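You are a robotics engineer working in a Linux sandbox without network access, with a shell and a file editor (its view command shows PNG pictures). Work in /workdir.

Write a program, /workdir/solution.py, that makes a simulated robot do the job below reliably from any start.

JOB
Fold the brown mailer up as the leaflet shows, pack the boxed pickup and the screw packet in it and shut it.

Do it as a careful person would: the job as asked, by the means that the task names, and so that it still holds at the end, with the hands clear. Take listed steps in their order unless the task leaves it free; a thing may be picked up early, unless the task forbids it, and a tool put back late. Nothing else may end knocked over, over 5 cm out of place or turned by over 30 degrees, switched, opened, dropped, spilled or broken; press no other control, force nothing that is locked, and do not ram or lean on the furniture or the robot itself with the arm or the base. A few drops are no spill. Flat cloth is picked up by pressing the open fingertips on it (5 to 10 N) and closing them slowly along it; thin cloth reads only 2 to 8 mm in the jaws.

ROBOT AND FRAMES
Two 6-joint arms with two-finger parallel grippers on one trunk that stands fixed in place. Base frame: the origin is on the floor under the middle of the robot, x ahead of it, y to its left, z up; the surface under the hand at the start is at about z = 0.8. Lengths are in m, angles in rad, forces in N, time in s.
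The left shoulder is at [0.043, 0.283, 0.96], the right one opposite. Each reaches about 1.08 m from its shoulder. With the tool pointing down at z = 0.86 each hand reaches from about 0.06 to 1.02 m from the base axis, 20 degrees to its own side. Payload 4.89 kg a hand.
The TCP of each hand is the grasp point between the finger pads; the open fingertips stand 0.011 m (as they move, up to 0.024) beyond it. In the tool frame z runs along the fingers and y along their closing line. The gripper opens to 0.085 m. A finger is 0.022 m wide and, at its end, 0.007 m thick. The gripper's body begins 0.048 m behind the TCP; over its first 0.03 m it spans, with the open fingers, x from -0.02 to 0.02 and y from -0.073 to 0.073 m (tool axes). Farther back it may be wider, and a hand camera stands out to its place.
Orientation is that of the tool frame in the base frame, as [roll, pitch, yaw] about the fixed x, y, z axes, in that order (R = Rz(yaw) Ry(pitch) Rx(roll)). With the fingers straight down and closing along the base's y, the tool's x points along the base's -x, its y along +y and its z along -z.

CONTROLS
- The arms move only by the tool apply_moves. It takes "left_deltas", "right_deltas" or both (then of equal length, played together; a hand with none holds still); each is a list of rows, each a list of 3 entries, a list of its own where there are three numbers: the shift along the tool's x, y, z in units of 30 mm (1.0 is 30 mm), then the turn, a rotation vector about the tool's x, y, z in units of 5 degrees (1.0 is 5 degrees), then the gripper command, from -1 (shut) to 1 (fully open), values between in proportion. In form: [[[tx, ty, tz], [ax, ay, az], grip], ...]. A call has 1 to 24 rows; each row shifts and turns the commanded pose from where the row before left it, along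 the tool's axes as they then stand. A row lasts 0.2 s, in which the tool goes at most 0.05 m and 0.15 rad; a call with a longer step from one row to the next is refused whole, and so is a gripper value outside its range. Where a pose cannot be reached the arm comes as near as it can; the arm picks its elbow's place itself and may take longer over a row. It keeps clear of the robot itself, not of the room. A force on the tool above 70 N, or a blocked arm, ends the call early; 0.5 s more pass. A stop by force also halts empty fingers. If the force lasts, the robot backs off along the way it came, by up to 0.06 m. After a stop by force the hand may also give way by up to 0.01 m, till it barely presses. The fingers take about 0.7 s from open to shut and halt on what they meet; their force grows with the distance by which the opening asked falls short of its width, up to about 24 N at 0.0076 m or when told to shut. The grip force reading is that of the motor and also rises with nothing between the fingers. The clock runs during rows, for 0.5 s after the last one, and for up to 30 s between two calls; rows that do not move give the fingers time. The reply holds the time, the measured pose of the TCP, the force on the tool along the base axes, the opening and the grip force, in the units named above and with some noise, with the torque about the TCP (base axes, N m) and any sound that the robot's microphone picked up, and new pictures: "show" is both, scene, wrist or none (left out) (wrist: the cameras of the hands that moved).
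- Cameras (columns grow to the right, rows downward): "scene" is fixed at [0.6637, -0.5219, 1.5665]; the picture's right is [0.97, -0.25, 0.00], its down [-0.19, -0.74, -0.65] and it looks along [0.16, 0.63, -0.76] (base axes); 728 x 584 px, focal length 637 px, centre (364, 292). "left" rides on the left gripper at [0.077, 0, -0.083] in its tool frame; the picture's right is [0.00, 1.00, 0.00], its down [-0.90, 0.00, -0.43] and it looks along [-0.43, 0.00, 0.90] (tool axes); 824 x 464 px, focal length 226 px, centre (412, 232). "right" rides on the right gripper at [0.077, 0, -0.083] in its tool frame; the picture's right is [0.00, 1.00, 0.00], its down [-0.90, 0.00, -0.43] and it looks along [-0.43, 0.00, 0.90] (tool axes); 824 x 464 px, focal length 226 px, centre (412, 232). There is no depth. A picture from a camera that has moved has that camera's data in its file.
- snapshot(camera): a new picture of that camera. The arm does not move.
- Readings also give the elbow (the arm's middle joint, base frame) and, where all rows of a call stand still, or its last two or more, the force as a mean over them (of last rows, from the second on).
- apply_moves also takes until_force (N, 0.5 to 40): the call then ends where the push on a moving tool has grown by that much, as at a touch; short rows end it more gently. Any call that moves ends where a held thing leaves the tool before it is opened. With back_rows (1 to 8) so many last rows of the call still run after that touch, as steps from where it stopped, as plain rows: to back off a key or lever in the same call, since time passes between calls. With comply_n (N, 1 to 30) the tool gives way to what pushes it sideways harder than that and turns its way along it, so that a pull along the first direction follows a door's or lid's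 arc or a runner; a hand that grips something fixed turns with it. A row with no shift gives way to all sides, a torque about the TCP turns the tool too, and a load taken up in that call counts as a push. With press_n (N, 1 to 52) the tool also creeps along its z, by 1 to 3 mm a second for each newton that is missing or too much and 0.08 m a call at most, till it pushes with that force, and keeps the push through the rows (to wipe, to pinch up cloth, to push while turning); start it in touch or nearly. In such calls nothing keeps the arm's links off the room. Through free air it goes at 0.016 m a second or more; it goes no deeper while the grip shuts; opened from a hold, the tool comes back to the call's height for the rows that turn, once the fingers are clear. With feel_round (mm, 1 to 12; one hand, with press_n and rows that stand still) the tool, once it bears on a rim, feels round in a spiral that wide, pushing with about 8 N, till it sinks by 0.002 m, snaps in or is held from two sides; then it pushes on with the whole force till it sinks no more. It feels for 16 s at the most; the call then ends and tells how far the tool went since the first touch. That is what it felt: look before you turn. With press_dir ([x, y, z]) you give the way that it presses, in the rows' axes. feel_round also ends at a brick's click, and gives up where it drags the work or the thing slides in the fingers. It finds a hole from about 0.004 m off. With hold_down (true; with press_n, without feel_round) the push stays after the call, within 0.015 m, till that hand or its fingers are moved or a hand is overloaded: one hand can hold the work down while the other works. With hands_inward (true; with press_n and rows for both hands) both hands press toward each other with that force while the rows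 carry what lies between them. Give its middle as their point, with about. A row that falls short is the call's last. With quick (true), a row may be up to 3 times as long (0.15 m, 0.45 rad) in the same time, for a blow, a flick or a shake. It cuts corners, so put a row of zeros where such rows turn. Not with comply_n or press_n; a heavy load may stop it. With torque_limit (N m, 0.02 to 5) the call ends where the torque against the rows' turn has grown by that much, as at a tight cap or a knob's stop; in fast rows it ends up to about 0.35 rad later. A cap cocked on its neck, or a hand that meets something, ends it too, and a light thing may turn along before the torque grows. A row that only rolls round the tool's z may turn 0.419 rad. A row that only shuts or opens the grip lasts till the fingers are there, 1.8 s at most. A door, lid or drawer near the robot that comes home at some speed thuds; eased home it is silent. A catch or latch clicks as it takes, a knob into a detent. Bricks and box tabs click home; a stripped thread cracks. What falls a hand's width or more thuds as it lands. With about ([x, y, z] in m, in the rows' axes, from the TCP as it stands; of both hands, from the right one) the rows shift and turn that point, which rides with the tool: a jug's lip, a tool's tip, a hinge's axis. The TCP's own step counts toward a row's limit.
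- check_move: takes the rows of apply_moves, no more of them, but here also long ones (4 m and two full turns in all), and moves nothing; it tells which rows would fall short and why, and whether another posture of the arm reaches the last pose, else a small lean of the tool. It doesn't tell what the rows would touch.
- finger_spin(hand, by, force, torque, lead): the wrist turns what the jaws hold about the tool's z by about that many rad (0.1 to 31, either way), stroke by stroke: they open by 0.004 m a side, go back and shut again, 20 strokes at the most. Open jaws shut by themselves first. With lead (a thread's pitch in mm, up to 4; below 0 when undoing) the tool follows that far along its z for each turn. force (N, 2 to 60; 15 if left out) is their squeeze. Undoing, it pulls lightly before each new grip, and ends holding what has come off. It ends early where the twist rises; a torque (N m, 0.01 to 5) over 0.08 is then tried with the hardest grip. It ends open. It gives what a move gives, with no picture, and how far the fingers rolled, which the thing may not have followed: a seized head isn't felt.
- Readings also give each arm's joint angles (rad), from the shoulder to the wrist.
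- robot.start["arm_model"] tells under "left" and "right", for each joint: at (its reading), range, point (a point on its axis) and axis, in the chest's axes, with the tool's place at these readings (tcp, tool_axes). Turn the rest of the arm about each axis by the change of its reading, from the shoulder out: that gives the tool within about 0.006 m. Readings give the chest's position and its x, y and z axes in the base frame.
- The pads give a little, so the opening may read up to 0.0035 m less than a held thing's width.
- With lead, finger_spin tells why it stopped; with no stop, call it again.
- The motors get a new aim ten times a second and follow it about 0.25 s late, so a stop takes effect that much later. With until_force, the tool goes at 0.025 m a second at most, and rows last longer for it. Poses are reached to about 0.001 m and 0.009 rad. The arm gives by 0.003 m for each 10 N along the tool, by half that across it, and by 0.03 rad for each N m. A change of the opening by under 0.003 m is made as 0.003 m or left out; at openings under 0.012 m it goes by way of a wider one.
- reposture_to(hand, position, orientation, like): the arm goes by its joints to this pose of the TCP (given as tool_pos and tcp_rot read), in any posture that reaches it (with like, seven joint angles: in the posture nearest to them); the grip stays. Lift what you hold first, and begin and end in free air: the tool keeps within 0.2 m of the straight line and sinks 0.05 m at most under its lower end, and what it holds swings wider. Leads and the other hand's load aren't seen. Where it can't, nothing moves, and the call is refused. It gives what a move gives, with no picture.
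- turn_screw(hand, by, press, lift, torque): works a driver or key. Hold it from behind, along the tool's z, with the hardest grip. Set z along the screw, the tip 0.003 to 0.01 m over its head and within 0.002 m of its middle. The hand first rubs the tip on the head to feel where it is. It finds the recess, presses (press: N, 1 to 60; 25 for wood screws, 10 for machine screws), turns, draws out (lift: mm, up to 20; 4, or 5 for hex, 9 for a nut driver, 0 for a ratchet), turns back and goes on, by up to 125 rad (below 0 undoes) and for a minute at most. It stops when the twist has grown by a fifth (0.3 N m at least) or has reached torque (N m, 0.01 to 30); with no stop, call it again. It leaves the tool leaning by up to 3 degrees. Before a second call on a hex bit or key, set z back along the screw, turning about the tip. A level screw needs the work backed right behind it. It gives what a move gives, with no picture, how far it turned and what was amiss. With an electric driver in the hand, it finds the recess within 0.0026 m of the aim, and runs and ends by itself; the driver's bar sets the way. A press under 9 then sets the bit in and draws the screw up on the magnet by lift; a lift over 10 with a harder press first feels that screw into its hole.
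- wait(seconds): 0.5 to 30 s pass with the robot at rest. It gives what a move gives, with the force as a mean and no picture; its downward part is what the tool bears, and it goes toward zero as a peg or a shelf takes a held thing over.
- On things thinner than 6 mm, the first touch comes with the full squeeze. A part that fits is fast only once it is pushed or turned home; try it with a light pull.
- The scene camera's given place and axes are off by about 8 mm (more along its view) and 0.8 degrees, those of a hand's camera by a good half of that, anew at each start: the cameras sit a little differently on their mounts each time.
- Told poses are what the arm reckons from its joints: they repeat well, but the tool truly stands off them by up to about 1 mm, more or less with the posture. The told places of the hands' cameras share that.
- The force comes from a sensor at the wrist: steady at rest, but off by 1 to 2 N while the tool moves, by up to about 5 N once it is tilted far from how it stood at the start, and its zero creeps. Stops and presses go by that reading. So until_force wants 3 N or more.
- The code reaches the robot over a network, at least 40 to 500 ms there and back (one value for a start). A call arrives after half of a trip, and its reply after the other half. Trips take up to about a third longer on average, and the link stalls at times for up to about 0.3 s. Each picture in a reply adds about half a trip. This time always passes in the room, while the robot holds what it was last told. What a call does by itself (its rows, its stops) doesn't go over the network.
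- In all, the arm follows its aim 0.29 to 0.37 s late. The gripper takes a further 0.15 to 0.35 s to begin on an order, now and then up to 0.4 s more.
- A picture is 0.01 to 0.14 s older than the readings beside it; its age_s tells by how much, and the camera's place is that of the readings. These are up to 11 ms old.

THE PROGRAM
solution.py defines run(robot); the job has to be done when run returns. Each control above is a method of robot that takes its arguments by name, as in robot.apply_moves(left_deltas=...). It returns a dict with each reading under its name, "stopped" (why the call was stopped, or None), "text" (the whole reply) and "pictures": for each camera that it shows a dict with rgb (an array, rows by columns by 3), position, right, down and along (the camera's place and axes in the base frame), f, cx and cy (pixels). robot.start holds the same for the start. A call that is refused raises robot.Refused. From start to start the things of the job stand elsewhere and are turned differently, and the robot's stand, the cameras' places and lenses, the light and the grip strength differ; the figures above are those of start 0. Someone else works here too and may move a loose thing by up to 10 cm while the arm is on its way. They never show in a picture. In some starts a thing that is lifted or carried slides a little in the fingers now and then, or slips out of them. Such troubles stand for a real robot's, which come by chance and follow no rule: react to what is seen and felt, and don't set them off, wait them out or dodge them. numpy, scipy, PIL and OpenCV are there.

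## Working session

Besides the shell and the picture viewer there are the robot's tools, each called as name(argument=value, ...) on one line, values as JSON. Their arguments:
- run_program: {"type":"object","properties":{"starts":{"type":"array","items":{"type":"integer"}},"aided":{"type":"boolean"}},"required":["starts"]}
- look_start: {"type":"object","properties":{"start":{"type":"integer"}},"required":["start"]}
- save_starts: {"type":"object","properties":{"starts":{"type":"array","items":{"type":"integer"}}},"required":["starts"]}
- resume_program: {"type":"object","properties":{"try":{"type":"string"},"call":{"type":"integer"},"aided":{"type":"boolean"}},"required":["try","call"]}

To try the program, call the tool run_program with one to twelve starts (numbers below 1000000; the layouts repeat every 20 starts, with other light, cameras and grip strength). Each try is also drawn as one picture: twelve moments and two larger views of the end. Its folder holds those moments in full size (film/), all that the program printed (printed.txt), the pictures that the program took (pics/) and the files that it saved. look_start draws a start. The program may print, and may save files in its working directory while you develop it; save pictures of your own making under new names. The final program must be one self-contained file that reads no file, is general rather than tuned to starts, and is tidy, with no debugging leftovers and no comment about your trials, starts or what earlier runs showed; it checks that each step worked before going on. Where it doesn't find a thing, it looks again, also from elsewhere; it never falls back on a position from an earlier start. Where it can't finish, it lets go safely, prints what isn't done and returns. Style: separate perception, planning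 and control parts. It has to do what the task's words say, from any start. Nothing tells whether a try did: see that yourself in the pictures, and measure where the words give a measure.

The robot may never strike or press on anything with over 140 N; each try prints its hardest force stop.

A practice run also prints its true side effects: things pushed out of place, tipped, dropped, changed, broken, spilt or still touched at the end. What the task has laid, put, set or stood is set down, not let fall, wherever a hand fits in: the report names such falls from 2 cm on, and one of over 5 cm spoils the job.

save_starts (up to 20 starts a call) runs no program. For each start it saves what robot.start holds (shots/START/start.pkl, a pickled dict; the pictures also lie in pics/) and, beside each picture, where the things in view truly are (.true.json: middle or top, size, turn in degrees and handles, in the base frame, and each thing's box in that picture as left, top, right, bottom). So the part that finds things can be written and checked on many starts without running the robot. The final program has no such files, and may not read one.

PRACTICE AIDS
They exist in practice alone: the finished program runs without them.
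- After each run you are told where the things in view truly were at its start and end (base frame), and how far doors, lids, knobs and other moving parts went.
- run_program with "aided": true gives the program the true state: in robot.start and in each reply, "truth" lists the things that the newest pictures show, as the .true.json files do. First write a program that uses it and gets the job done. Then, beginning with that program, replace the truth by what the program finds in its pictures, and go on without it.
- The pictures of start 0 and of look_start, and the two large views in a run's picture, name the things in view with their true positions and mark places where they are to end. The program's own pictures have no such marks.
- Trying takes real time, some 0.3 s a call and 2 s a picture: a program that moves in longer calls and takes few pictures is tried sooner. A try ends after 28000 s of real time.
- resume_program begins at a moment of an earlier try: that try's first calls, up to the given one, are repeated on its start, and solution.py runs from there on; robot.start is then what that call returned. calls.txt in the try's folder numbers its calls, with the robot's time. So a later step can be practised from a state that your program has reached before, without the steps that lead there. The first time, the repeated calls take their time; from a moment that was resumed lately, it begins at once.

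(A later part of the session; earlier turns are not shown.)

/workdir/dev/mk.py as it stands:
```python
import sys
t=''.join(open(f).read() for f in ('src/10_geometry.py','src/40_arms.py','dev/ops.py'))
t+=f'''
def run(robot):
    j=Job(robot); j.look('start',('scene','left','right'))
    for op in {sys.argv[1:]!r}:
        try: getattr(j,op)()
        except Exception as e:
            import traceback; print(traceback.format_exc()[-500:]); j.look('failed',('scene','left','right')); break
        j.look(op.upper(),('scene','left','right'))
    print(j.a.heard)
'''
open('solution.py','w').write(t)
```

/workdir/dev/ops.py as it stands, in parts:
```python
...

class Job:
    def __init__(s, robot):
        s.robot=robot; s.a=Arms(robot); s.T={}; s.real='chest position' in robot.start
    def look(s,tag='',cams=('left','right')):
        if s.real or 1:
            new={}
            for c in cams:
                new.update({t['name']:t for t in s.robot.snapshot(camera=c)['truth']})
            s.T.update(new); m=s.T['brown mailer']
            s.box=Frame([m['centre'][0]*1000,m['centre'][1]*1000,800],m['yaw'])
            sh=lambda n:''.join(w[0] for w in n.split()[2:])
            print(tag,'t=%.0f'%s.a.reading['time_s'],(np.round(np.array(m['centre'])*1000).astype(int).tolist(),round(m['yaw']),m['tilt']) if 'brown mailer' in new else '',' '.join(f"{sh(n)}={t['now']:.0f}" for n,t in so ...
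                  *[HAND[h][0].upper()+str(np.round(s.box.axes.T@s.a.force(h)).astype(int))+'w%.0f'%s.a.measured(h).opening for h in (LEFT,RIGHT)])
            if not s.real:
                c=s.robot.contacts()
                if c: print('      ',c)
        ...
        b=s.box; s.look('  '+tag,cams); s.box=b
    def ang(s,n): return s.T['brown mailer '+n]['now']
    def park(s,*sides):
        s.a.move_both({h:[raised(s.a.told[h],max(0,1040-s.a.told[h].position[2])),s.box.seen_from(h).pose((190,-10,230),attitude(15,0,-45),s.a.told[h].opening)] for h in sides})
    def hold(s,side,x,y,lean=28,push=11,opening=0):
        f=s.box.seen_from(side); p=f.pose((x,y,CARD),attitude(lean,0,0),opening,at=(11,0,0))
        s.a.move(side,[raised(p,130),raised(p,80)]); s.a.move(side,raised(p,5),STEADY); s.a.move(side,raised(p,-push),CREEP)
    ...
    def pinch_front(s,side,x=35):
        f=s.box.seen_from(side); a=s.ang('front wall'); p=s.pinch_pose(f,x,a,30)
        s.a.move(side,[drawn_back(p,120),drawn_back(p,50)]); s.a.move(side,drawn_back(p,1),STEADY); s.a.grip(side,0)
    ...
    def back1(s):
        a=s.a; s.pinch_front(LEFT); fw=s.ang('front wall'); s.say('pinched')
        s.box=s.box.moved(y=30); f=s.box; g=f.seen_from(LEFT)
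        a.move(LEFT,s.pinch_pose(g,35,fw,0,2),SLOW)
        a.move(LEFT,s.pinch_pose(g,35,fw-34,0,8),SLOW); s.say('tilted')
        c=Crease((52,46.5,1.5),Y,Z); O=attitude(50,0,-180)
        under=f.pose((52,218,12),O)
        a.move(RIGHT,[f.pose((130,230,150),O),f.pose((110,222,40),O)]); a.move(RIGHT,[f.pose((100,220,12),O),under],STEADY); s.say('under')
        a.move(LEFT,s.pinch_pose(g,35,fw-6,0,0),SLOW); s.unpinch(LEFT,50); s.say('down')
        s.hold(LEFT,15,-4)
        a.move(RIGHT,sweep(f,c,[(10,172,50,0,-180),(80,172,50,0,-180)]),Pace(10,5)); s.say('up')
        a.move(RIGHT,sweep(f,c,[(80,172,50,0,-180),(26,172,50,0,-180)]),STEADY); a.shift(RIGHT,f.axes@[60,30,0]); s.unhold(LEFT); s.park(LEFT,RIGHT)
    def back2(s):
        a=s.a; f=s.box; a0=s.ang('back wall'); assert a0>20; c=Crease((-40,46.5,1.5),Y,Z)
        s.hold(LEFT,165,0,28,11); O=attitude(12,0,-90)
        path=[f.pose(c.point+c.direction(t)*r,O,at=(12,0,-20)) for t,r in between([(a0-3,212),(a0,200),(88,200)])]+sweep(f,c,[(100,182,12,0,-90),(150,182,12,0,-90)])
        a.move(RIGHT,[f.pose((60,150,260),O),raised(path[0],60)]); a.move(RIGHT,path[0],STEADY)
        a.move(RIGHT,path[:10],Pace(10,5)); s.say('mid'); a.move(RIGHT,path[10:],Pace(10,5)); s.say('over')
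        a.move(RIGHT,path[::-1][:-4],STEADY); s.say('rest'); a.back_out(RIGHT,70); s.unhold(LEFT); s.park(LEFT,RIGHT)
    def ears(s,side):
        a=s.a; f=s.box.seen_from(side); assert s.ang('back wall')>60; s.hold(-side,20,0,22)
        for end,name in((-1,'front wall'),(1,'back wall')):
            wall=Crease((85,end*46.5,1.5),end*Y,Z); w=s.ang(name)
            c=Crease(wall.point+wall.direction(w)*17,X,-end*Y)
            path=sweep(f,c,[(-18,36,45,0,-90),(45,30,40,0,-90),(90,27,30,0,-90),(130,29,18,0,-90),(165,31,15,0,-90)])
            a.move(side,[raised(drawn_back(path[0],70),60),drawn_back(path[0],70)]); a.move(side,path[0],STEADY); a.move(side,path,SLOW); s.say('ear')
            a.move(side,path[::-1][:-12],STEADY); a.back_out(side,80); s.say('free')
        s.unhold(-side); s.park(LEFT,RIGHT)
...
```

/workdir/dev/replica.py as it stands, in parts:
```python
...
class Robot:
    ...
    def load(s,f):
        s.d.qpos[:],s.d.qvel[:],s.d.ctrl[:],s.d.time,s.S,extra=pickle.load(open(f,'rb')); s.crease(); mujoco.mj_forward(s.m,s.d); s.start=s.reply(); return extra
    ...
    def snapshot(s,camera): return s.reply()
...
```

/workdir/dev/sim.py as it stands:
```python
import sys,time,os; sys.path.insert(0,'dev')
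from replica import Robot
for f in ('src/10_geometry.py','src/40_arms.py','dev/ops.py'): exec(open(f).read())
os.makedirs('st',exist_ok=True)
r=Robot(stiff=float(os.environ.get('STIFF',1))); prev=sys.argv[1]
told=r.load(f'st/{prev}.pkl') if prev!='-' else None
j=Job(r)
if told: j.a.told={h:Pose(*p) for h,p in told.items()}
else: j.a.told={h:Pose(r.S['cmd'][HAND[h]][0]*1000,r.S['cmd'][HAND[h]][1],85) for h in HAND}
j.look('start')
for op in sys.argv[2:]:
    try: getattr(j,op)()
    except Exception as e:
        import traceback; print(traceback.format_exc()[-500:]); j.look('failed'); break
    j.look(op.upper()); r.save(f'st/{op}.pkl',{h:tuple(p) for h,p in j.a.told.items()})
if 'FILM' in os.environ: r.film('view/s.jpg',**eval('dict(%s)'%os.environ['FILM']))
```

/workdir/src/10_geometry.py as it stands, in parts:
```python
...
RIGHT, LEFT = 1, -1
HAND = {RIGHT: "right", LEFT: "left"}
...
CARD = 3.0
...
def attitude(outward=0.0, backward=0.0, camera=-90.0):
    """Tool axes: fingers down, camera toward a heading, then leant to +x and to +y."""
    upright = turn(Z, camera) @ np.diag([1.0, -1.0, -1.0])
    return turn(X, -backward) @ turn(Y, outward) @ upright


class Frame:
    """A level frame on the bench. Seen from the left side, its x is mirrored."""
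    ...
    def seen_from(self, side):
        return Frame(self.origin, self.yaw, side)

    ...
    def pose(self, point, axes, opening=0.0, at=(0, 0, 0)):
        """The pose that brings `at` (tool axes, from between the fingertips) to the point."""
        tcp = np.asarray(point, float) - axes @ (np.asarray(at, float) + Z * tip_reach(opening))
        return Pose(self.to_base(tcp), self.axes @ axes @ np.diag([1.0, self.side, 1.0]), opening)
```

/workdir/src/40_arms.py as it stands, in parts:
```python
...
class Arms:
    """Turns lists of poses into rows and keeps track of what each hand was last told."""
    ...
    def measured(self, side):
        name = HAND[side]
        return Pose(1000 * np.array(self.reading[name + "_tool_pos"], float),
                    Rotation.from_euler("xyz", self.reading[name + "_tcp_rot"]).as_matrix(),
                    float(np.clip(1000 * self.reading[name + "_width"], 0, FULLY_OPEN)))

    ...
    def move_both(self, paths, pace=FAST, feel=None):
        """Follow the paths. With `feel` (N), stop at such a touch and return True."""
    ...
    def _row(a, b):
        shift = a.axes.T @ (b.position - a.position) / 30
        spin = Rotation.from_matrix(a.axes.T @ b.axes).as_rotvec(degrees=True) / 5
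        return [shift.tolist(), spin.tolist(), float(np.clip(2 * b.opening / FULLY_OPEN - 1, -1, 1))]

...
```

resume_program(try="011_start13", call=62, aided=true)

```text
start 13: the program ran to its end; ended at 238 s after 62 calls; force stops 0; side effects: none; picture: runs/014_start13/film.png
truly, at the start (base frame, m): brown mailer middle [0.629, -0.102, 0.801], turned -83.0 degrees; boxed pickup middle [0.871, 0.053, 0.809], turned -164.0 degrees; brown mailer inside top [0.633, -0.101, 0.803], turned -83.0 degrees; screw packet middle [0.763, -0.382, 0.808], turned -101.0 degrees; brown mailer right front ear middle [0.567, -0.215, 0.801], turned to -0.0 degrees (shut 90.0, open 0.0); brown mailer right inner wall middle [0.65, -0.283, 0.801], turned to -0.0 degrees (shut 90.0, open 0.0); brown mailer right wall top middle [0.647, -0.252, 0.801], turned to -0.0 degrees (shut 90.0, open 0.0); brown mailer right outer wall middle [0.643, -0.219, 0.801], turned to -0.0 degrees (shut 90.0, open 0.0); brown mailer front wall middle [0.554, -0.11, 0.801], turned to -0.0 degrees (shut 90.0, open 0.0); brown mailer right back ear middle [0.715, -0.197, 0.801], turned to 0.0 degrees (shut 90.0, open 0.0); felt polishing block middle [0.539, -0.557, 0.818], turned -104.0 degrees; brown mailer back wall middle [0.705, -0.093, 0.801], turned to -0.0 degrees (shut 90.0, open 0.0); brown mailer right lid wing middle [0.79, -0.182, 0.801], turned to 0.0 degrees (shut 90.0, open 0.0); brown mailer left front ear middle [0.543, -0.006, 0.801], turned to -0.0 degrees (shut 90.0, open 0.0); brown mailer left outer wall middle [0.616, 0.015, 0.801], turned to -0.0 degrees (shut 90.0, open 0.0); brown mailer lid middle [0.779, -0.084, 0.801], turned to -0.0 degrees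 (shut 90.0, open 0.0)
truly, at the end (base frame, m): brown mailer middle [0.414, -0.039, 0.802], turned -97.0 degrees; boxed pickup middle [0.871, 0.053, 0.809], turned -164.0 degrees; brown mailer inside top [0.418, -0.04, 0.803], turned -97.0 degrees; screw packet middle [0.763, -0.382, 0.808], turned -101.0 degrees; brown mailer left front ear middle [0.374, 0.071, 0.829], turned to -1.7 degrees (shut 90.0, open 0.0); brown mailer right front ear middle [0.349, -0.137, 0.829], turned to -1.7 degrees (shut 90.0, open 0.0); brown mailer left inner wall middle [0.436, 0.142, 0.802], turned to 0.4 degrees (shut 90.0, open 0.0); brown mailer right inner wall middle [0.392, -0.221, 0.802], turned to -0.0 degrees (shut 90.0, open 0.0); brown mailer left wall top middle [0.432, 0.11, 0.802], turned to -0.4 degrees (shut 90.0, open 0.0); brown mailer right wall top middle [0.396, -0.189, 0.802], turned to -0.0 degrees (shut 90.0, open 0.0); brown mailer left lid wing middle [0.559, 0.042, 0.856], turned to 0.2 degrees (shut 90.0, open 0.0); brown mailer right lid wing middle [0.535, -0.153, 0.856], turned to 0.0 degrees (shut 90.0, open 0.0); brown mailer left outer wall middle [0.428, 0.078, 0.802], turned to 0.0 degrees (shut 90.0, open 0.0); brown mailer left back ear middle [0.496, 0.056, 0.816], turned to 0.3 degrees (shut 90.0, open 0.0); brown mailer right outer wall middle [0.4, -0.157, 0.802], turned to 0.1 degrees (shut 90.0, open 0.0); brown mailer right back ear middle [0.471, -0.152, 0.816], turned to 0.1 degrees (shut 90.0, open 0.0)
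truly, parts that move: brown mailer right front ear turns from 90 (shut) to 0 (open) degrees: -0 at the start, -1.7 to -0 on the way, -1.7 at the end; brown mailer right inner wall turns from 90 (shut) to 0 (open) degrees: -0 at the start, -0 to -0 on the way, -0 at the end; brown mailer right wall top turns from 90 (shut) to 0 (open) degrees: -0 at the start, -0 to -0 on the way, -0 at the end; brown mailer right outer wall turns from 90 (shut) to 0 (open) degrees: -0 at the start, -0 to 0.1 on the way, 0.1 at the end; brown mailer front wall turns from 90 (shut) to 0 (open) degrees: -0 at the start, -0 to 84 on the way, 78.3 at the end; brown mailer right back ear turns from 90 (shut) to 0 (open) degrees: 0 at the start, 0 to 0.1 on the way, 0.1 at the end; brown mailer back wall turns from 90 (shut) to 0 (open) degrees: -0 at the start, -0 to 75.2 on the way, 32 at the end; brown mailer right lid wing turns from 90 (shut) to 0 (open) degrees: 0 at the start, 0 to 0 on the way, 0 at the end
start t=151 ([393, -36, 802], -101, 0) fw=81 lfe=-2 rfe=-2 L[0 1 1]w0 R[1 0 0]w0
P t=155 ([393, -36, 802], -101, 0) fw=81 lfe=-2 rfe=-2 L[0 0 0]w0 R[0 0 1]w0
  pinched t=161 ([393, -36, 802], -101, 0) fw=81 lfe=-2 rfe=-2 L[-1  1  0]w3 R[0 0 2]w0
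  tilted t=165 ([422, -42, 813], -101, 5) fw=52 lfe=-2 rfe=-2 L[-1  1  0]w3 R[0 0 1]w0
  under t=173 ([422, -42, 815], -101, 8) fw=56 lfe=-2 rfe=-2 L[-1  1  0]w3 R[ 1 -1  2]w0
  down t=178 ([422, -42, 809], -101, 9) fw=81 lfe=-2 rfe=-2 L[-1  0  0]w25 R[ 1 -1  2]w0
  up t=191 ([423, -41, 801], -99, 0) bw=75 fw=81 lfe=-2 l=10 rfe=-2 tf=2 L[-2 -5 27]w0 R[0 1 1]w0
BACK1 t=206 ([422, -41, 827], -97, 33) fw=78 lfe=-2 rfe=-2 L[0 1 0]w0 R[0 0 1]w0
  mid t=222 ([414, -40, 802], -97, 0) bw=32 fw=78 lfe=-2 rfe=-2 L[ 0 -7 29]w0 R[1 0 1]w0
  over t=225 ([414, -40, 802], -97, 0) bw=32 fw=78 lfe=-2 rfe=-2 L[ 0 -7 29]w0 R[ 0 -1  1]w0
  rest t=230 ([414, -40, 802], -97, 0) bw=32 fw=78 lfe=-2 L[ 0 -7 29]w0 R[0 0 1]w0
BACK2 t=238 ([414, -39, 802], -97, 0) lfe=-2 rfe=-2 L[0 0 1]w0 R[ 0 -1  1]w0
Traceback (most recent call last):
  File "solution.py", line 300, in run
    try: getattr(j,op)()
         ~~~~~~~~~~~~~^^
  File "solution.py", line 268, in earsR
    def earsR(s): s.ears(RIGHT)
                  ~~~~~~^^^^^^^
  File "solution.py", line 260, in ears
    a=s.a; f=s.box.seen_from(side); assert s.ang('back wall')>60; s.hold(-side,20,0,22)
                                           ^^^^^^^^^^^^^^^^^^^^^
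AssertionError

failed t=238 ([414, -39, 802], -97, 0) lfe=-2 rfe=-2 L[0 0 1]w0 R[ 0 -1  1]w0
[]
```

```bash
cd /workdir && python3 - <<'E'
t=open('dev/ops.py').read()
t=t.replace("s.T.update(new); m=","s.T.update(new); s.new=new; m=")
t=t.replace("def ang(s,n): return s.T['brown mailer '+n]['now']","def ang(s,n,guess=None): return (s.new.get('brown mailer '+n) or ({'now':guess} if guess else s.T['brown mailer '+n]))['now']")
t=t.replace("def hold(s,side,x,y,lean=28,push=11,opening=0):","def hold(s,side,x,y,lean=28,push=11,opening=0,O=None):").replace("p=f.pose((x,y,CARD),attitude(lean,0,0),opening","p=f.pose((x,y,CARD),attitude(lean,0,0) if O is None else O,opening")
t=t.replace("s.hold(LEFT,15,-4)\n","s.hold(LEFT,35,-24,O=attitude(0,-12,-90))\n").replace("(80,172,50,0,-180)","(97,172,50,0,-180)").replace("(26,172,50,0,-180)","(36,172,50,0,-180)")
t=t.replace("a0=s.ang('back wall'); assert","a0=s.ang('back wall',44); assert").replace("assert s.ang('back wall')>60;","assert s.ang('back wall',70)>60;").replace("w=s.ang(name)","w=s.ang(name,73)").replace("s.ang('front wall')","s.ang('front wall',78)")
t=t.replace("[(-18,36,45,0,-90),(45,30,40,0,-90),(90,27,30,0,-90),(130,29,18,0,-90),(165,31,15,0,-90)])","[(-18,36,45,0,-90),(45,30,45,0,-90),(90,27,30,0,-90),(130,29,18,-5,-90),(165,31,15,-5,-90)])")
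open('dev/ops.py','w').write(t)
E
python3 dev/sim.py front back1 back2 earsR earsL | cut -c1-200 | grep -A1 " up t\| over t\|EARS\|ear t" | grep -v '^--'; python3 dev/mk.py P back1 back2 earsR earsL
```

```text
  up t=66 ([433, 18, 802], -84, 0) bw=92 fw=75 l=9 L[ 0  0 38]w0 R[1 1 1]w0
       L+pad~base 22; L-pad~base 22; R-pad~tuck flap 4
  over t=96 ([430, 16, 802], -85, 0) bw=132 fw=75 lbe=-2 l=23 rbe=-2 tf=4 L[ 0  0 40]w0 R[0 0 2]w0
       L+pad~left inner wall 23; L-pad~left inner wall 23; R-pad~tuck flap 3
  ear t=125 ([430, 16, 802], -85, 0) bw=69 fw=68 l=9 rfe=162 L[-1  0 39]w0 R[1 2 1]w0
       L+pad~base 20; L-coupler~front wall 1; L-pad~base 21; R+follower~right front ear 5; R+pad~right front ear 3
  ear t=141 ([430, 16, 802], -85, 0) bw=62 fw=75 l=8 rbe=160 rfe=91 L[-1  0 39]w0 R[ 1 -1  1]w0
       L+driver~lid 1; L+pad~base 21; L-pad~base 21; R+follower~right back ear 4; R+pad~right back ear 4
EARSR t=151 ([430, 15, 802], -85, 0) bw=70 fw=75 l=9 rbe=90 rfe=91 L[0 0 0]w0 R[0 0 0]w0
       L+pad~base 13; L-pad~base 14
  ear t=167 ([430, 14, 802], -85, 0) bw=70 fw=68 lfe=162 l=9 rbe=90 rfe=91 L[-1  2  0]w0 R[ 1  0 39]w0
       L-follower~left front ear 5; L-pad~left front ear 4; R+coupler~front wall 1; R+pad~base 22; R-pad~base 20
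  ear t=183 ([430, 14, 802], -85, 0) bw=62 fw=75 lbe=160 lfe=91 l=8 rbe=90 rfe=91 L[-1 -1  1]w0 R[ 1  0 39]w0
       L-follower~left back ear 4; L-pad~left back ear 6; R+pad~base 21; R-driver~lid 1; R-pad~base 21
EARSL t=193 ([430, 15, 802], -85, 0) bw=70 fw=75 lbe=89 lfe=91 l=9 rbe=90 rfe=91 L[0 0 0]w0 R[0 0 0]w0
       R+pad~base 14; R-pad~base 14
```

resume_program(try="011_start13", call=62, aided=true)

```text
start 13: the program ran to its end; ended at 348 s after 116 calls; force stops 0; side effects: none; picture: runs/015_start13/film.png
truly, at the start (base frame, m): brown mailer middle [0.629, -0.102, 0.801], turned -83.0 degrees; boxed pickup middle [0.871, 0.053, 0.809], turned -164.0 degrees; brown mailer inside top [0.633, -0.101, 0.803], turned -83.0 degrees; screw packet middle [0.763, -0.382, 0.808], turned -101.0 degrees; brown mailer right front ear middle [0.567, -0.215, 0.801], turned to -0.0 degrees (shut 90.0, open 0.0); brown mailer right inner wall middle [0.65, -0.283, 0.801], turned to -0.0 degrees (shut 90.0, open 0.0); brown mailer right wall top middle [0.647, -0.252, 0.801], turned to -0.0 degrees (shut 90.0, open 0.0); brown mailer right outer wall middle [0.643, -0.219, 0.801], turned to -0.0 degrees (shut 90.0, open 0.0); brown mailer front wall middle [0.554, -0.11, 0.801], turned to -0.0 degrees (shut 90.0, open 0.0); brown mailer right back ear middle [0.715, -0.197, 0.801], turned to 0.0 degrees (shut 90.0, open 0.0); felt polishing block middle [0.539, -0.557, 0.818], turned -104.0 degrees; brown mailer back wall middle [0.705, -0.093, 0.801], turned to -0.0 degrees (shut 90.0, open 0.0); brown mailer right lid wing middle [0.79, -0.182, 0.801], turned to 0.0 degrees (shut 90.0, open 0.0); brown mailer left front ear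 middle [0.543, -0.006, 0.801], turned to -0.0 degrees (shut 90.0, open 0.0); brown mailer left outer wall middle [0.616, 0.015, 0.801], turned to -0.0 degrees (shut 90.0, open 0.0); brown mailer lid middle [0.779, -0.084, 0.801], turned to -0.0 degrees (shut 90.0, open 0.0)
truly, at the end (base frame, m): brown mailer middle [0.45, -0.063, 0.801], turned -111.0 degrees; boxed pickup middle [0.871, 0.053, 0.809], turned -164.0 degrees; brown mailer inside top [0.454, -0.064, 0.803], turned -111.0 degrees; screw packet middle [0.763, -0.382, 0.808], turned -101.0 degrees; brown mailer left front ear middle [0.44, 0.054, 0.829], turned to 0.3 degrees (shut 90.0, open 0.0); brown mailer left lid wing middle [0.562, -0.001, 0.899], turned to 0.2 degrees (shut 90.0, open 0.0); brown mailer right lid wing middle [0.491, -0.184, 0.899], turned to 0.0 degrees (shut 90.0, open 0.0); brown mailer left inner wall middle [0.516, 0.108, 0.802], turned to 0.4 degrees (shut 90.0, open 0.0); brown mailer left wall top middle [0.505, 0.078, 0.802], turned to -0.5 degrees (shut 90.0, open 0.0); brown mailer left outer wall middle [0.493, 0.047, 0.802], turned to 0.1 degrees (shut 90.0, open 0.0); brown mailer left back ear middle [0.541, 0.015, 0.827], turned to -1.3 degrees (shut 90.0, open 0.0); brown mailer tuck flap middle [0.547, -0.1, 0.967], turned to 1.4 degrees (shut 90.0, open 0.0); brown mailer right inner wall middle [0.384, -0.233, 0.802], turned to -0.0 degrees (shut 90.0, open 0.0); brown mailer lid middle [0.527, -0.092, 0.899], turned to 2.9 degrees (shut 90.0, open 0.0); brown mailer right front ear middle [0.364, -0.142, 0.829], turned to -1.7 degrees (shut 90.0, open 0.0); brown mailer front wall middle [0.402, -0.044, 0.83], turned to 79.4 degrees (shut 90.0, open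 0.0)
truly, parts that move: brown mailer right front ear turns from 90 (shut) to 0 (open) degrees: -0 at the start, -1.7 to -0 on the way, -1.7 at the end; brown mailer right inner wall turns from 90 (shut) to 0 (open) degrees: -0 at the start, -0 to -0 on the way, -0 at the end; brown mailer right wall top turns from 90 (shut) to 0 (open) degrees: -0 at the start, -0 to -0 on the way, 0 at the end; brown mailer right outer wall turns from 90 (shut) to 0 (open) degrees: -0 at the start, -0 to 0.1 on the way, 0 at the end; brown mailer front wall turns from 90 (shut) to 0 (open) degrees: -0 at the start, -0 to 84.1 on the way, 79.4 at the end; brown mailer right back ear turns from 90 (shut) to 0 (open) degrees: 0 at the start, -1.3 to 0.1 on the way, -1.3 at the end; brown mailer back wall turns from 90 (shut) to 0 (open) degrees: -0 at the start, -0 to 137.5 on the way, 68.8 at the end; brown mailer right lid wing turns from 90 (shut) to 0 (open) degrees: 0 at the start, 0 to 0 on the way, 0 at the end
start t=151 ([393, -36, 802], -101, 0) fw=81 lfe=-2 rfe=-2 L[0 1 1]w0 R[1 0 0]w0
P t=155 ([393, -36, 802], -101, 0) fw=81 lfe=-2 rfe=-2 L[0 0 0]w0 R[0 0 1]w0
  pinched t=161 ([393, -36, 802], -101, 0) fw=81 lfe=-2 rfe=-2 L[-1  1  1]w3 R[1 0 1]w0
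  tilted t=166 ([422, -42, 813], -101, 5) fw=52 lfe=-2 rfe=-2 L[-2  1  0]w3 R[1 0 1]w0
  under t=173 ([422, -42, 815], -101, 8) fw=55 lfe=-2 rfe=-2 L[-1  1  0]w3 R[1 0 2]w0
  down t=178 ([422, -42, 809], -101, 9) fw=81 lfe=-2 rfe=-2 L[-1  1  0]w25 R[1 0 2]w0
  up t=194 ([424, -41, 801], -100, 0) bw=92 fw=81 lfe=-2 l=9 rfe=-2 tf=2 L[-3  1 21]w0 R[2 1 2]w0
BACK1 t=208 ([423, -40, 801], -99, 0) lfe=-2 rfe=-2 L[0 0 0]w0 R[ 0 -1  1]w0
  mid t=225 ([423, -40, 802], -99, 0) bw=84 fw=81 lfe=-2 l=6 L[ 0 -7 29]w0 R[1 1 1]w0
  over t=230 ([423, -40, 802], -100, 0) bw=138 fw=81 lbe=-3 lfe=-2 l=16 rfe=-2 tf=4 L[ 0 -7 29]w0 R[1 0 2]w0
  rest t=238 ([423, -40, 802], -100, 0) bw=71 fw=81 lfe=-2 l=3 L[ 0 -6 28]w0 R[ 0 -1  1]w0
BACK2 t=247 ([423, -40, 802], -99, 0) lfe=-2 l=3 rfe=-2 L[-1  0  0]w0 R[0 0 0]w0
  ear t=265 ([423, -40, 801], -100, 0) bw=71 fw=81 lfe=-2 l=3 rfe=-2 L[-2 -5 25]w0 R[1 0 0]w0
  free t=273 ([424, -40, 801], -100, 0) bw=71 fw=81 lfe=-2 l=3 rfe=-2 L[-2 -5 25]w0 R[1 0 1]w0
  ear t=285 ([424, -41, 801], -100, 0) bw=71 fw=81 lfe=-2 l=3 rfe=-2 L[-1 -4 24]w0 R[0 0 1]w0
  free t=292 ([424, -41, 801], -100, 0) bw=71 fw=81 lfe=-2 l=3 rfe=-2 L[-1 -4 24]w0 R[0 0 2]w0
EARSR t=297 ([423, -40, 801], -100, 0) bw=71 fw=81 lfe=-2 l=3 rfe=-2 L[0 1 1]w0 R[0 0 0]w0
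  ear t=316 ([450, -63, 801], -111, 0) bw=69 fw=79 l=3 rfe=-2 L[ 0 -1  0]w0 R[0 0 1]w0
  free t=323 ([450, -63, 801], -111, 0) bw=69 fw=79 l=3 rfe=-2 L[-1  1  0]w0 R[0 0 1]w0
  ear t=335 ([450, -63, 801], -111, 0) bw=69 fw=79 rfe=-2 L[-1  0  0]w0 R[0 0 1]w0
  free t=342 ([450, -63, 801], -111, 0) bw=69 fw=79 l=3 rfe=-2 L[1 1 0]w0 R[0 0 1]w0
EARSL t=348 ([450, -63, 801], -111, 0) fw=79 l=3 rfe=-2 L[0 0 1]w0 R[0 0 0]w0
[]
```

View /workdir/runs/015_start13/film.png

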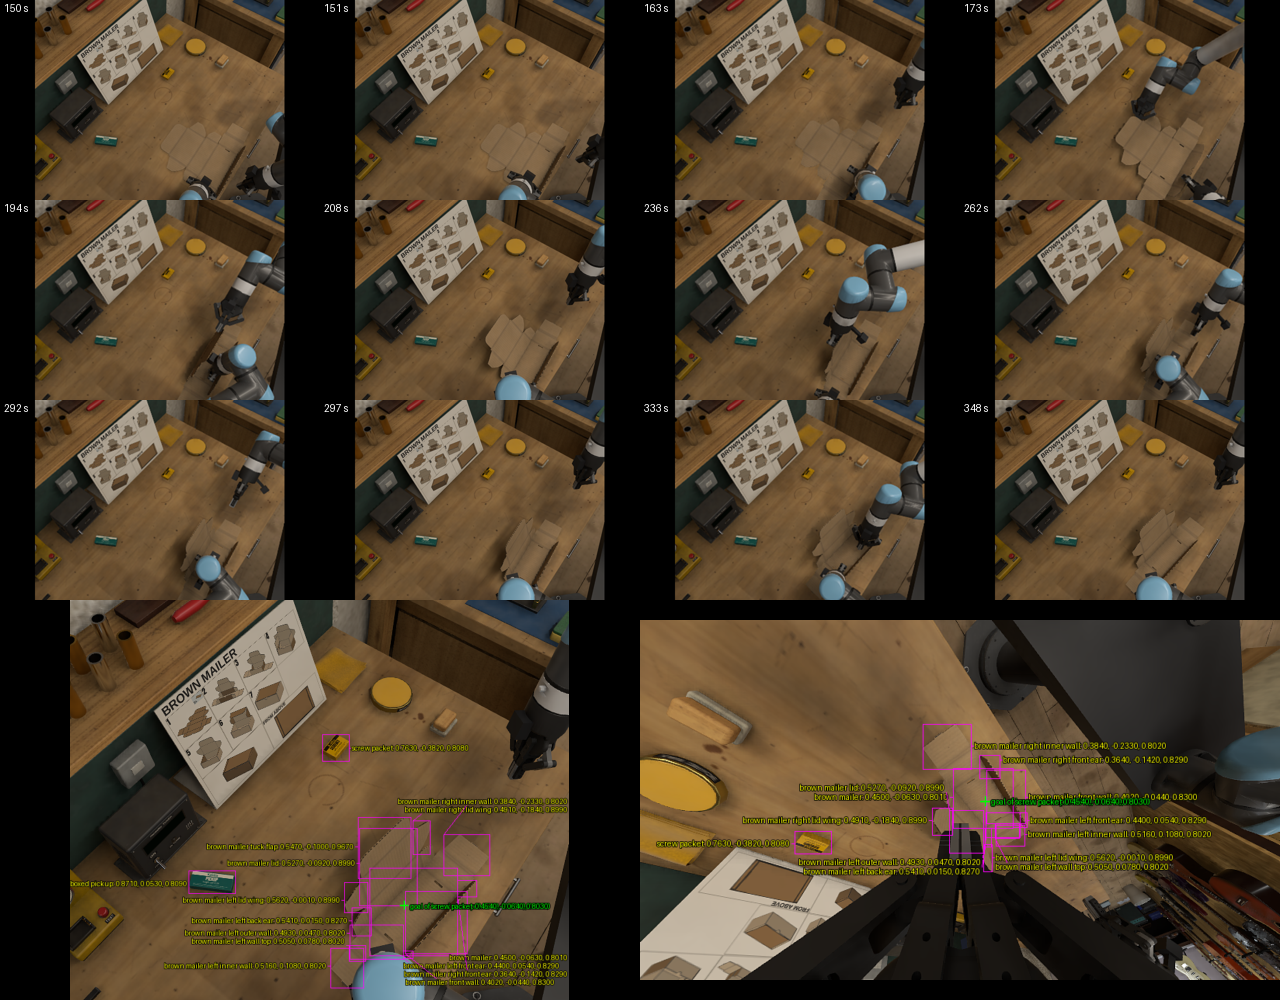

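```bash
cd /workdir && python3 -c "
import pickle,numpy as np
s=pickle.load(open('shots/13/start.pkl','rb'))
print(s.keys())
m=s['arm_model']
for k,v in m['right'].items(): print(k,v)
print([ (j['range']) for j in m['left']['joints']])
"; ls runs/015*/ runs/015*/pics | tail -8; cat runs/015*/pics/$(ls runs/015*/pics | grep right.json | tail -1)
```

```text
dict_keys(['stopped', 'text', 'time_s', 'left_tool_pos', 'left_tcp_rot', 'left_force', 'left_wrist_torque', 'left_width', 'left_finger_force', 'left_joint angles', 'left_elbow', 'right_tool_pos', 'right_tcp_rot', 'right_force', 'right_wrist_torque', 'right_width', 'right_finger_force', 'right_joint angles', 'right_elbow', 'chest position', 'chest axes', 'pictures', 'arm_model'])
at [0.00506, -0.03718, 0.0, 1.67691, 1.64043, 1.57027, 0.00489]
range [[-2.96706, 2.96706], [-1.65806, 1.95477], [0.0, 0.0], [0.03491, 2.86234], [-1.15192, 4.76475], [-2.96706, 2.96706], [-3.05433, 3.05433]]
point [[0.06, -0.42, 0.0], [0.0593, -0.282, 0.0], [0.0593, -0.282, 0.0], [0.0442, -0.4131, 0.4247], [0.4352, -0.4111, 0.3977], [0.4346, -0.2841, 0.3977], [0.5347, -0.2836, 0.2978]]
axis [[0.0, 0.0, 1.0], [-0.005, 1.0, 0.0], [0.0, 0.0, 0.0], [-0.005, 1.0, 0.0], [0.005, -1.0, 0.0], [-1.0, -0.005, -0.0008], [0.0008, 0.0004, -1.0]]
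slides [False, False, False, False, False, False, False]
tcp [0.5348, -0.2835, 0.1557]
tool_axes [[-1.0, -0.0001, -0.0008], [-0.0001, 1.0, 0.0004], [0.0008, 0.0004, -1.0]]
210_right.json
210_right.png
213_scene.json
213_scene.png
214_left.json
214_left.png
215_right.json
215_right.png
{"position": [0.3042, -0.3416, 1.1658], "right": [-0.5779, 0.7953, 0.1833], "down": [0.7155, 0.3857, 0.5826], "along": [0.3926, 0.4678, -0.7918], "f": 225.6, "cx": 412.0, "cy": 232.0, "age_s": 0.026}Traceback (most recent call last):
  File "<string>", line 7, in <module>
    print([ (j['range']) for j in m['left']['joints']])
                                  ~~~~~~~~~^^^^^^^^^^
KeyError: 'joints'
```

```bash
cd /workdir && python3 - <<'E'
t=open('dev/ops.py').read()
t=t.replace("class Job:\n    def __init__(s, robot):\n        s.robot=robot; s.a=Arms(robot);","""class Spy:
    def __init__(s,r): s.r=r; s.start=r.start; s.Refused=r.Refused; s.n=0
    def __getattr__(s,k):
        f=getattr(s.r,k)
        def g(**kw):
            o=f(**kw); s.n+=1
            if k=='apply_moves':
                for l in o['text'].splitlines():
                    if not re.match(r'(left|right)_|time_s|chest|truth',l) and l.strip(): print('   >',s.n,l[:330])
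            return o
        return g
class Job:
    def __init__(s, robot):
        robot=Spy(robot); s.robot=robot; s.a=Arms(robot);""")
t=t.replace("print(tag,'t=%.0f'%s.a.reading['time_s']","print(tag,'#%d'%s.robot.n")
t=t.replace("+'w%.0f'%s.a.measured(h).opening for","+'w%.0f'%s.a.measured(h).opening+' e%.0f'%np.linalg.norm(s.a.measured(h).position-s.a.told[h].position) for")
open('dev/ops.py','w').write(t)
E
grep -n " 24[67]\.[0-9] s" runs/015*/calls.txt; head -3 runs/015*/calls.txt; wc -l runs/015*/calls.txt; python3 dev/mk.py P earsR
```

```text
119:119 246.6 s apply_moves
120:120 246.7 s snapshot
121:121 246.7 s snapshot
122:122 246.8 s snapshot
1 1.8 s apply_moves
2 6.3 s apply_moves
3 7.6 s apply_moves
178 runs/015_start13/calls.txt
```

resume_program(try="015_start13", call=119, aided=true)

```text
start 13: the program ran to its end; ended at 299 s after 35 calls; force stops 0; side effects: none; picture: runs/016_start13/film.png
truly, at the start (base frame, m): brown mailer middle [0.629, -0.102, 0.801], turned -83.0 degrees; boxed pickup middle [0.871, 0.053, 0.809], turned -164.0 degrees; brown mailer inside top [0.633, -0.101, 0.803], turned -83.0 degrees; screw packet middle [0.763, -0.382, 0.808], turned -101.0 degrees; brown mailer right front ear middle [0.567, -0.215, 0.801], turned to -0.0 degrees (shut 90.0, open 0.0); brown mailer right inner wall middle [0.65, -0.283, 0.801], turned to -0.0 degrees (shut 90.0, open 0.0); brown mailer right wall top middle [0.647, -0.252, 0.801], turned to -0.0 degrees (shut 90.0, open 0.0); brown mailer right outer wall middle [0.643, -0.219, 0.801], turned to -0.0 degrees (shut 90.0, open 0.0); brown mailer front wall middle [0.554, -0.11, 0.801], turned to -0.0 degrees (shut 90.0, open 0.0); brown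 mailer right back ear middle [0.715, -0.197, 0.801], turned to 0.0 degrees (shut 90.0, open 0.0); felt polishing block middle [0.539, -0.557, 0.818], turned -104.0 degrees; brown mailer back wall middle [0.705, -0.093, 0.801], turned to -0.0 degrees (shut 90.0, open 0.0); brown mailer right lid wing middle [0.79, -0.182, 0.801], turned to 0.0 degrees (shut 90.0, open 0.0); brown mailer left front ear middle [0.543, -0.006, 0.801], turned to -0.0 degrees (shut 90.0, open 0.0); brown mailer left outer wall middle [0.616, 0.015, 0.801], turned to -0.0 degrees (shut 90.0, open 0.0); brown mailer lid middle [0.779, -0.084, 0.801], turned to -0.0 degrees (shut 90.0, open 0.0)
truly, at the end (base frame, m): brown mailer middle [0.423, -0.04, 0.801], turned -100.0 degrees; boxed pickup middle [0.871, 0.053, 0.809], turned -164.0 degrees; brown mailer inside top [0.427, -0.041, 0.803], turned -100.0 degrees; screw packet middle [0.763, -0.382, 0.808], turned -101.0 degrees; brown mailer left lid wing middle [0.516, 0.044, 0.9], turned to 0.2 degrees (shut 90.0, open 0.0); brown mailer tuck flap middle [0.518, -0.056, 0.969], turned to 1.5 degrees (shut 90.0, open 0.0); brown mailer left front ear middle [0.39, 0.072, 0.829], turned to -1.7 degrees (shut 90.0, open 0.0); brown mailer left inner wall middle [0.454, 0.14, 0.802], turned to 0.4 degrees (shut 90.0, open 0.0); brown mailer left back ear middle [0.496, 0.054, 0.828], turned to -1.3 degrees (shut 90.0, open 0.0); brown mailer left wall top middle [0.448, 0.109, 0.802], turned to -0.5 degrees (shut 90.0, open 0.0); brown mailer right lid wing middle [0.484, -0.15, 0.9], turned to 0.0 degrees (shut 90.0, open 0.0); brown mailer left outer wall middle [0.443, 0.076, 0.802], turned to 0.0 degrees (shut 90.0, open 0.0);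 brown mailer lid middle [0.5, -0.053, 0.901], turned to 3.1 degrees (shut 90.0, open 0.0); brown mailer front wall middle [0.373, -0.032, 0.83], turned to 80.9 degrees (shut 90.0, open 0.0); brown mailer right inner wall middle [0.393, -0.221, 0.802], turned to -0.0 degrees (shut 90.0, open 0.0); brown mailer back wall middle [0.479, -0.05, 0.83], turned to 71.2 degrees (shut 90.0, open 0.0)
truly, parts that move: brown mailer right front ear turns from 90 (shut) to 0 (open) degrees: -0 at the start, -1.7 to -0 on the way, -1.7 at the end; brown mailer right inner wall turns from 90 (shut) to 0 (open) degrees: -0 at the start, -0 to -0 on the way, -0 at the end; brown mailer right wall top turns from 90 (shut) to 0 (open) degrees: -0 at the start, -0 to -0 on the way, 0 at the end; brown mailer right outer wall turns from 90 (shut) to 0 (open) degrees: -0 at the start, -0 to 0.1 on the way, 0 at the end; brown mailer front wall turns from 90 (shut) to 0 (open) degrees: -0 at the start, -0 to 84.1 on the way, 80.9 at the end; brown mailer right back ear turns from 90 (shut) to 0 (open) degrees: 0 at the start, -1.3 to 0.1 on the way, -1.3 at the end; brown mailer back wall turns from 90 (shut) to 0 (open) degrees: -0 at the start, -0 to 137.5 on the way, 71.2 at the end; brown mailer right lid wing turns from 90 (shut) to 0 (open) degrees: 0 at the start, 0 to 0 on the way, 0 at the end
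start #3 ([423, -40, 802], -99, 0) lfe=-2 l=3 rfe=-2 L[-1  0  0]w0 e0 R[0 0 0]w0 e0
   > 4 left joints allow a turn about the tool's z of: [2.269, -3.84]
   > 4 right joints allow a turn about the tool's z of: [3.665, -2.269]
P #7 ([423, -40, 802], -99, 0) lfe=-2 l=3 rfe=-2 L[0 0 0]w0 e0 R[ 1 -1  1]w0 e0
   > 8 left joints allow a turn about the tool's z of: [1.745, -4.189]
   > 9 left joints allow a turn about the tool's z of: [1.745, -4.189]
   > 10 left joints allow a turn about the tool's z of: [1.745, -4.189]
   > 11 right joints allow a turn about the tool's z of: [3.316, -2.618]
   > 12 right hand out of reach, approached as far as the arm can: row 1 (row 1: the arm would meet the robot's body; short by 0.01 m and 0.0 rad)
   > 12 right joints allow a turn about the tool's z of: [3.316, -2.618]
   > 13 right joints allow a turn about the tool's z of: [2.793, -3.142]
   > 14 right joints allow a turn about the tool's z of: [2.618, -3.491]
  ear #16 ([423, -40, 801], -100, 0) bw=71 fw=81 lfe=-2 l=3 rfe=-2 L[-2 -5 25]w0 e10 R[ 0 -1  1]w0 e66
   > 17 right joints allow a turn about the tool's z of: [3.142, -2.793]
   > 18 right joints allow a turn about the tool's z of: [3.491, -2.443]
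  free #20 ([424, -40, 801], -100, 0) bw=71 fw=81 lfe=-2 l=3 rfe=-2 L[-2 -5 25]w0 e10 R[ 0 -1  2]w0 e65
   > 21 right joints allow a turn about the tool's z of: [3.316, -2.618]
   > 22 right joints allow a turn about the tool's z of: [3.142, -2.793]
   > 23 right joints allow a turn about the tool's z of: [2.793, -3.142]
   > 24 right joints allow a turn about the tool's z of: [2.618, -3.316]
  ear #26 ([424, -41, 801], -100, 0) bw=71 fw=81 lfe=-2 l=3 rfe=-2 L[-1 -5 25]w0 e10 R[1 0 0]w0 e65
   > 27 right joints allow a turn about the tool's z of: [3.142, -2.793]
   > 28 right joints allow a turn about the tool's z of: [3.316, -2.618]
  free #30 ([424, -41, 801], -100, 0) bw=71 fw=81 lfe=-2 l=3 rfe=-2 L[-1 -4 25]w0 e10 R[0 0 2]w0 e65
   > 31 left joints allow a turn about the tool's z of: [1.745, -4.189]
   > 32 left joints allow a turn about the tool's z of: [2.269, -3.84]
   > 32 right joints allow a turn about the tool's z of: [3.84, -2.094]
EARSR #35 ([423, -40, 801], -100, 0) bw=71 fw=81 lfe=-2 l=3 rfe=-2 L[-1 -1  0]w0 e1 R[ 0 -1  1]w0 e65
[]
```

```bash
cd /workdir && cat src/10_geometry.py src/40_arms.py > solution.py && cat >> solution.py <<'E'
def run(robot):
    import pickle
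    a=Arms(robot); f=Frame([0,0,800],-90); rng=np.random.default_rng(0); out=[]
    a.move_both({h:f.seen_from(h).pose((200,500,250),attitude(10,0,-90),85) for h in HAND})
    start=dict(a.reading); start.pop('pictures',None)
    for i in range(520):
        if i<300: P={h:f.seen_from(h).pose((rng.uniform(-150,350),rng.uniform(100,380),rng.uniform(-20,150)),attitude(rng.uniform(-15,55),rng.uniform(-45,20),rng.uniform(-190,10)),85) for h in [RIGHT if i%4 else LEFT]}
        else:
            y=rng.uniform(380,650)
            P={h:f.seen_from(h).pose((rng.uniform(-40,80),y+rng.uniform(-80,80),rng.uniform(0,150)),attitude(rng.uniform(-10,25),rng.uniform(-25,25),rng.uniform(-190,10)),85) for h in HAND}
        try: t=robot.check_move(**{HAND[h]+'_deltas':[a._row(a.told[h],p)] for h,p in P.items()})['text']
        except robot.Refused as e: t='refused '+str(e)
        out.append(({h:tuple(p) for h,p in P.items()},t))
    pickle.dump((start,{h:tuple(p) for h,p in a.told.items()},robot.start['arm_model'],out),open('checks.pkl','wb'))
    a.move_both({h:f.seen_from(h).pose((170,480,250),attitude(10,55,90-180*1),85) for h in HAND})
    robot.snapshot(camera='right')
    a.move_both({h:f.seen_from(h).pose((330,420,300),attitude(10,0,-45),85) for h in HAND})
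    a.move_both({h:f.seen_from(h).pose((330,420,300),attitude(20,30,45),85) for h in HAND})
    robot.snapshot(camera='right'); robot.snapshot(camera='left')
E
python3 - <<'E'
import json,glob,numpy as np
for s in range(20):
    T={}
    for f in glob.glob(f'/workdir/shots/{s}/**/*.true.json',recursive=True):
        d=json.load(open(f)); d=d if isinstance(d,list) else d.get('things',d)
        for t in d: T[t['name']]=t
    b=T.get('felt polishing block'); m=T['brown mailer']
    o=f"{s:2d} mailer {m['centre'][:2]} {m['yaw']:.0f}"
    if b:
        a=np.radians(b['yaw']+90); n=np.array([np.cos(a),np.sin(a)]); n*=np.sign(n[0]); e=n@b['centre'][:2]-.347
        o+=f" bench {np.degrees(np.arctan2(n[1],n[0])):.0f} edge {e:.3f}"
    for k in('boxed pickup','screw packet'):
        if k in T: o+=f" {k[:5]} {T[k]['centre'][:2]} {T[k]['yaw']:.0f}"
    print(o)
E
```

```text
 0 mailer [0.774, -0.011] 68 bench 8 edge 0.353 boxed [0.816, 0.265] -167 screw [0.916, -0.15] -76
 1 mailer [0.584, -0.011] 2 bench -1 edge 0.238 boxed [0.756, 0.212] -14 screw [0.739, -0.241] -107
 2 mailer [0.693, 0.055] 82 boxed [0.753, 0.353] 160 screw [0.842, -0.078] -49
 3 mailer [0.705, 0.116] 136 bench -15 edge 0.298 boxed [0.89, 0.149] -111 screw [0.77, -0.169] -98
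 4 mailer [0.63, -0.122] 75 bench 7 edge 0.268 boxed [0.732, 0.208] -95 screw [0.804, -0.221] -77
 5 mailer [0.768, -0.108] 79 boxed [0.915, 0.114] -78 screw [0.909, -0.337] -118
 6 mailer [0.671, -0.095] -103 boxed [0.765, 0.174] 21 screw [0.759, -0.332] -82
 7 mailer [0.593, 0.077] 65 boxed [0.795, 0.16] -70 screw [0.792, -0.219] -60
 8 mailer [0.621, -0.18] -65 bench -6 edge 0.284 boxed [0.813, 0.12] -96 screw [0.787, -0.29] -101
 9 mailer [0.816, 0.153] 137 boxed [0.93, 0.35] -107 screw [0.912, -0.091] -66
10 mailer [0.696, 0.009] 137 boxed [0.87, 0.163] -62 screw [0.917, -0.174] -69
11 mailer [0.721, -0.038] 153 bench -9 edge 0.310 boxed [0.839, 0.12] -176 screw [0.773, -0.323] -74
12 mailer [0.712, 0.116] -62 boxed [0.875, 0.375] -68 screw [0.955, -0.07] -82
13 mailer [0.629, -0.102] -83 bench -14 edge 0.311 boxed [0.871, 0.053] -164 screw [0.763, -0.382] -101
14 mailer [0.728, -0.005] -67 bench 8 edge 0.383 boxed [0.873, 0.305] -80 screw [0.941, -0.126] -82
15 mailer [0.61, 0.149] 104 boxed [0.697, 0.432] -85 screw [0.788, 0.024] -70
16 mailer [0.639, -0.18] 58 bench -2 edge 0.293 boxed [0.795, 0.111] -97 screw [0.807, -0.28] -63
17 mailer [0.758, -0.201] 13 bench -9 edge 0.386 boxed [0.919, 0.031] -121 screw [0.815, -0.421] -91
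18 mailer [0.695, 0.039] -43 bench 13 edge 0.341 boxed [0.782, 0.36] 4 screw [0.902, -0.037] -63
19 mailer [0.713, -0.106] 33 bench -12 edge 0.373 boxed [0.949, 0.162] -63 screw [0.838, -0.27] -100
```

run_program(starts=[13])

```text
start 13: the program ran to its end; ended at 37 s after 527 calls; force stops 0; side effects: none; picture: runs/017_start13/film.png
truly, at the start (base frame, m): brown mailer middle [0.629, -0.102, 0.801], turned -83.0 degrees; boxed pickup middle [0.871, 0.053, 0.809], turned -164.0 degrees; brown mailer inside top [0.633, -0.101, 0.803], turned -83.0 degrees; screw packet middle [0.763, -0.382, 0.808], turned -101.0 degrees; brown mailer right front ear middle [0.567, -0.215, 0.801], turned to -0.0 degrees (shut 90.0, open 0.0); brown mailer right inner wall middle [0.65, -0.283, 0.801], turned to -0.0 degrees (shut 90.0, open 0.0); brown mailer right wall top middle [0.647, -0.252, 0.801], turned to -0.0 degrees (shut 90.0, open 0.0); brown mailer right outer wall middle [0.643, -0.219, 0.801], turned to -0.0 degrees (shut 90.0, open 0.0); brown mailer front wall middle [0.554, -0.11, 0.801], turned to -0.0 degrees (shut 90.0, open 0.0); brown mailer right back ear middle [0.715, -0.197, 0.801], turned to 0.0 degrees (shut 90.0, open 0.0); felt polishing block middle [0.539, -0.557, 0.818], turned -104.0 degrees; brown mailer back wall middle [0.705, -0.093, 0.801], turned to -0.0 degrees (shut 90.0, open 0.0); brown mailer right lid wing middle [0.79, -0.182, 0.801], turned to 0.0 degrees (shut 90.0, open 0.0); brown mailer left front ear middle [0.543, -0.006, 0.801], turned to -0.0 degrees (shut 90.0, open 0.0); brown mailer left outer wall middle [0.616, 0.015, 0.801], turned to -0.0 degrees (shut 90.0, open 0.0); brown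 mailer lid middle [0.779, -0.084, 0.801], turned to -0.0 degrees (shut 90.0, open 0.0)
truly, at the end (base frame, m): brown mailer middle [0.629, -0.102, 0.801], turned -83.0 degrees; boxed pickup middle [0.871, 0.053, 0.809], turned -164.0 degrees; brown mailer inside top [0.633, -0.101, 0.803], turned -83.0 degrees; screw packet middle [0.763, -0.382, 0.808], turned -101.0 degrees; brown mailer right front ear middle [0.567, -0.215, 0.801], turned to -0.0 degrees (shut 90.0, open 0.0); brown mailer right inner wall middle [0.65, -0.283, 0.801], turned to -0.0 degrees (shut 90.0, open 0.0); felt polishing block middle [0.539, -0.557, 0.818], turned -104.0 degrees; brown mailer right wall top middle [0.647, -0.252, 0.801], turned to -0.0 degrees (shut 90.0, open 0.0); brown mailer right outer wall middle [0.643, -0.219, 0.801], turned to -0.0 degrees (shut 90.0, open 0.0); brown mailer front wall middle [0.554, -0.11, 0.801], turned to -0.0 degrees (shut 90.0, open 0.0); brown mailer left inner wall middle [0.608, 0.08, 0.801], turned to -0.0 degrees (shut 90.0, open 0.0); cloths drawer middle [0.452, -0.277, 0.671], slid to 0.0 (shut 0.0, open 0.336); brown mailer right back ear middle [0.715, -0.197, 0.801], turned to 0.0 degrees (shut 90.0, open 0.0)
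truly, parts that move: brown mailer right front ear turns from 90 (shut) to 0 (open) degrees: -0 at the start, -0 to -0 on the way, -0 at the end; brown mailer right inner wall turns from 90 (shut) to 0 (open) degrees: -0 at the start, -0 to -0 on the way, -0 at the end; brown mailer right wall top turns from 90 (shut) to 0 (open) degrees: -0 at the start, -0 to -0 on the way, -0 at the end; brown mailer right outer wall turns from 90 (shut) to 0 (open) degrees: -0 at the start, -0 to -0 on the way, -0 at the end; brown mailer front wall turns from 90 (shut) to 0 (open) degrees: -0 at the start, -0 to -0 on the way, -0 at the end; brown mailer right back ear turns from 90 (shut) to 0 (open) degrees: 0 at the start, 0 to 0 on the way, 0 at the end; brown mailer back wall turns from 90 (shut) to 0 (open) degrees: -0 at the start, -0 to -0 on the way, -0 at the end; brown mailer right lid wing turns from 90 (shut) to 0 (open) degrees: 0 at the start, 0 to 0 on the way, 0 at the end
```

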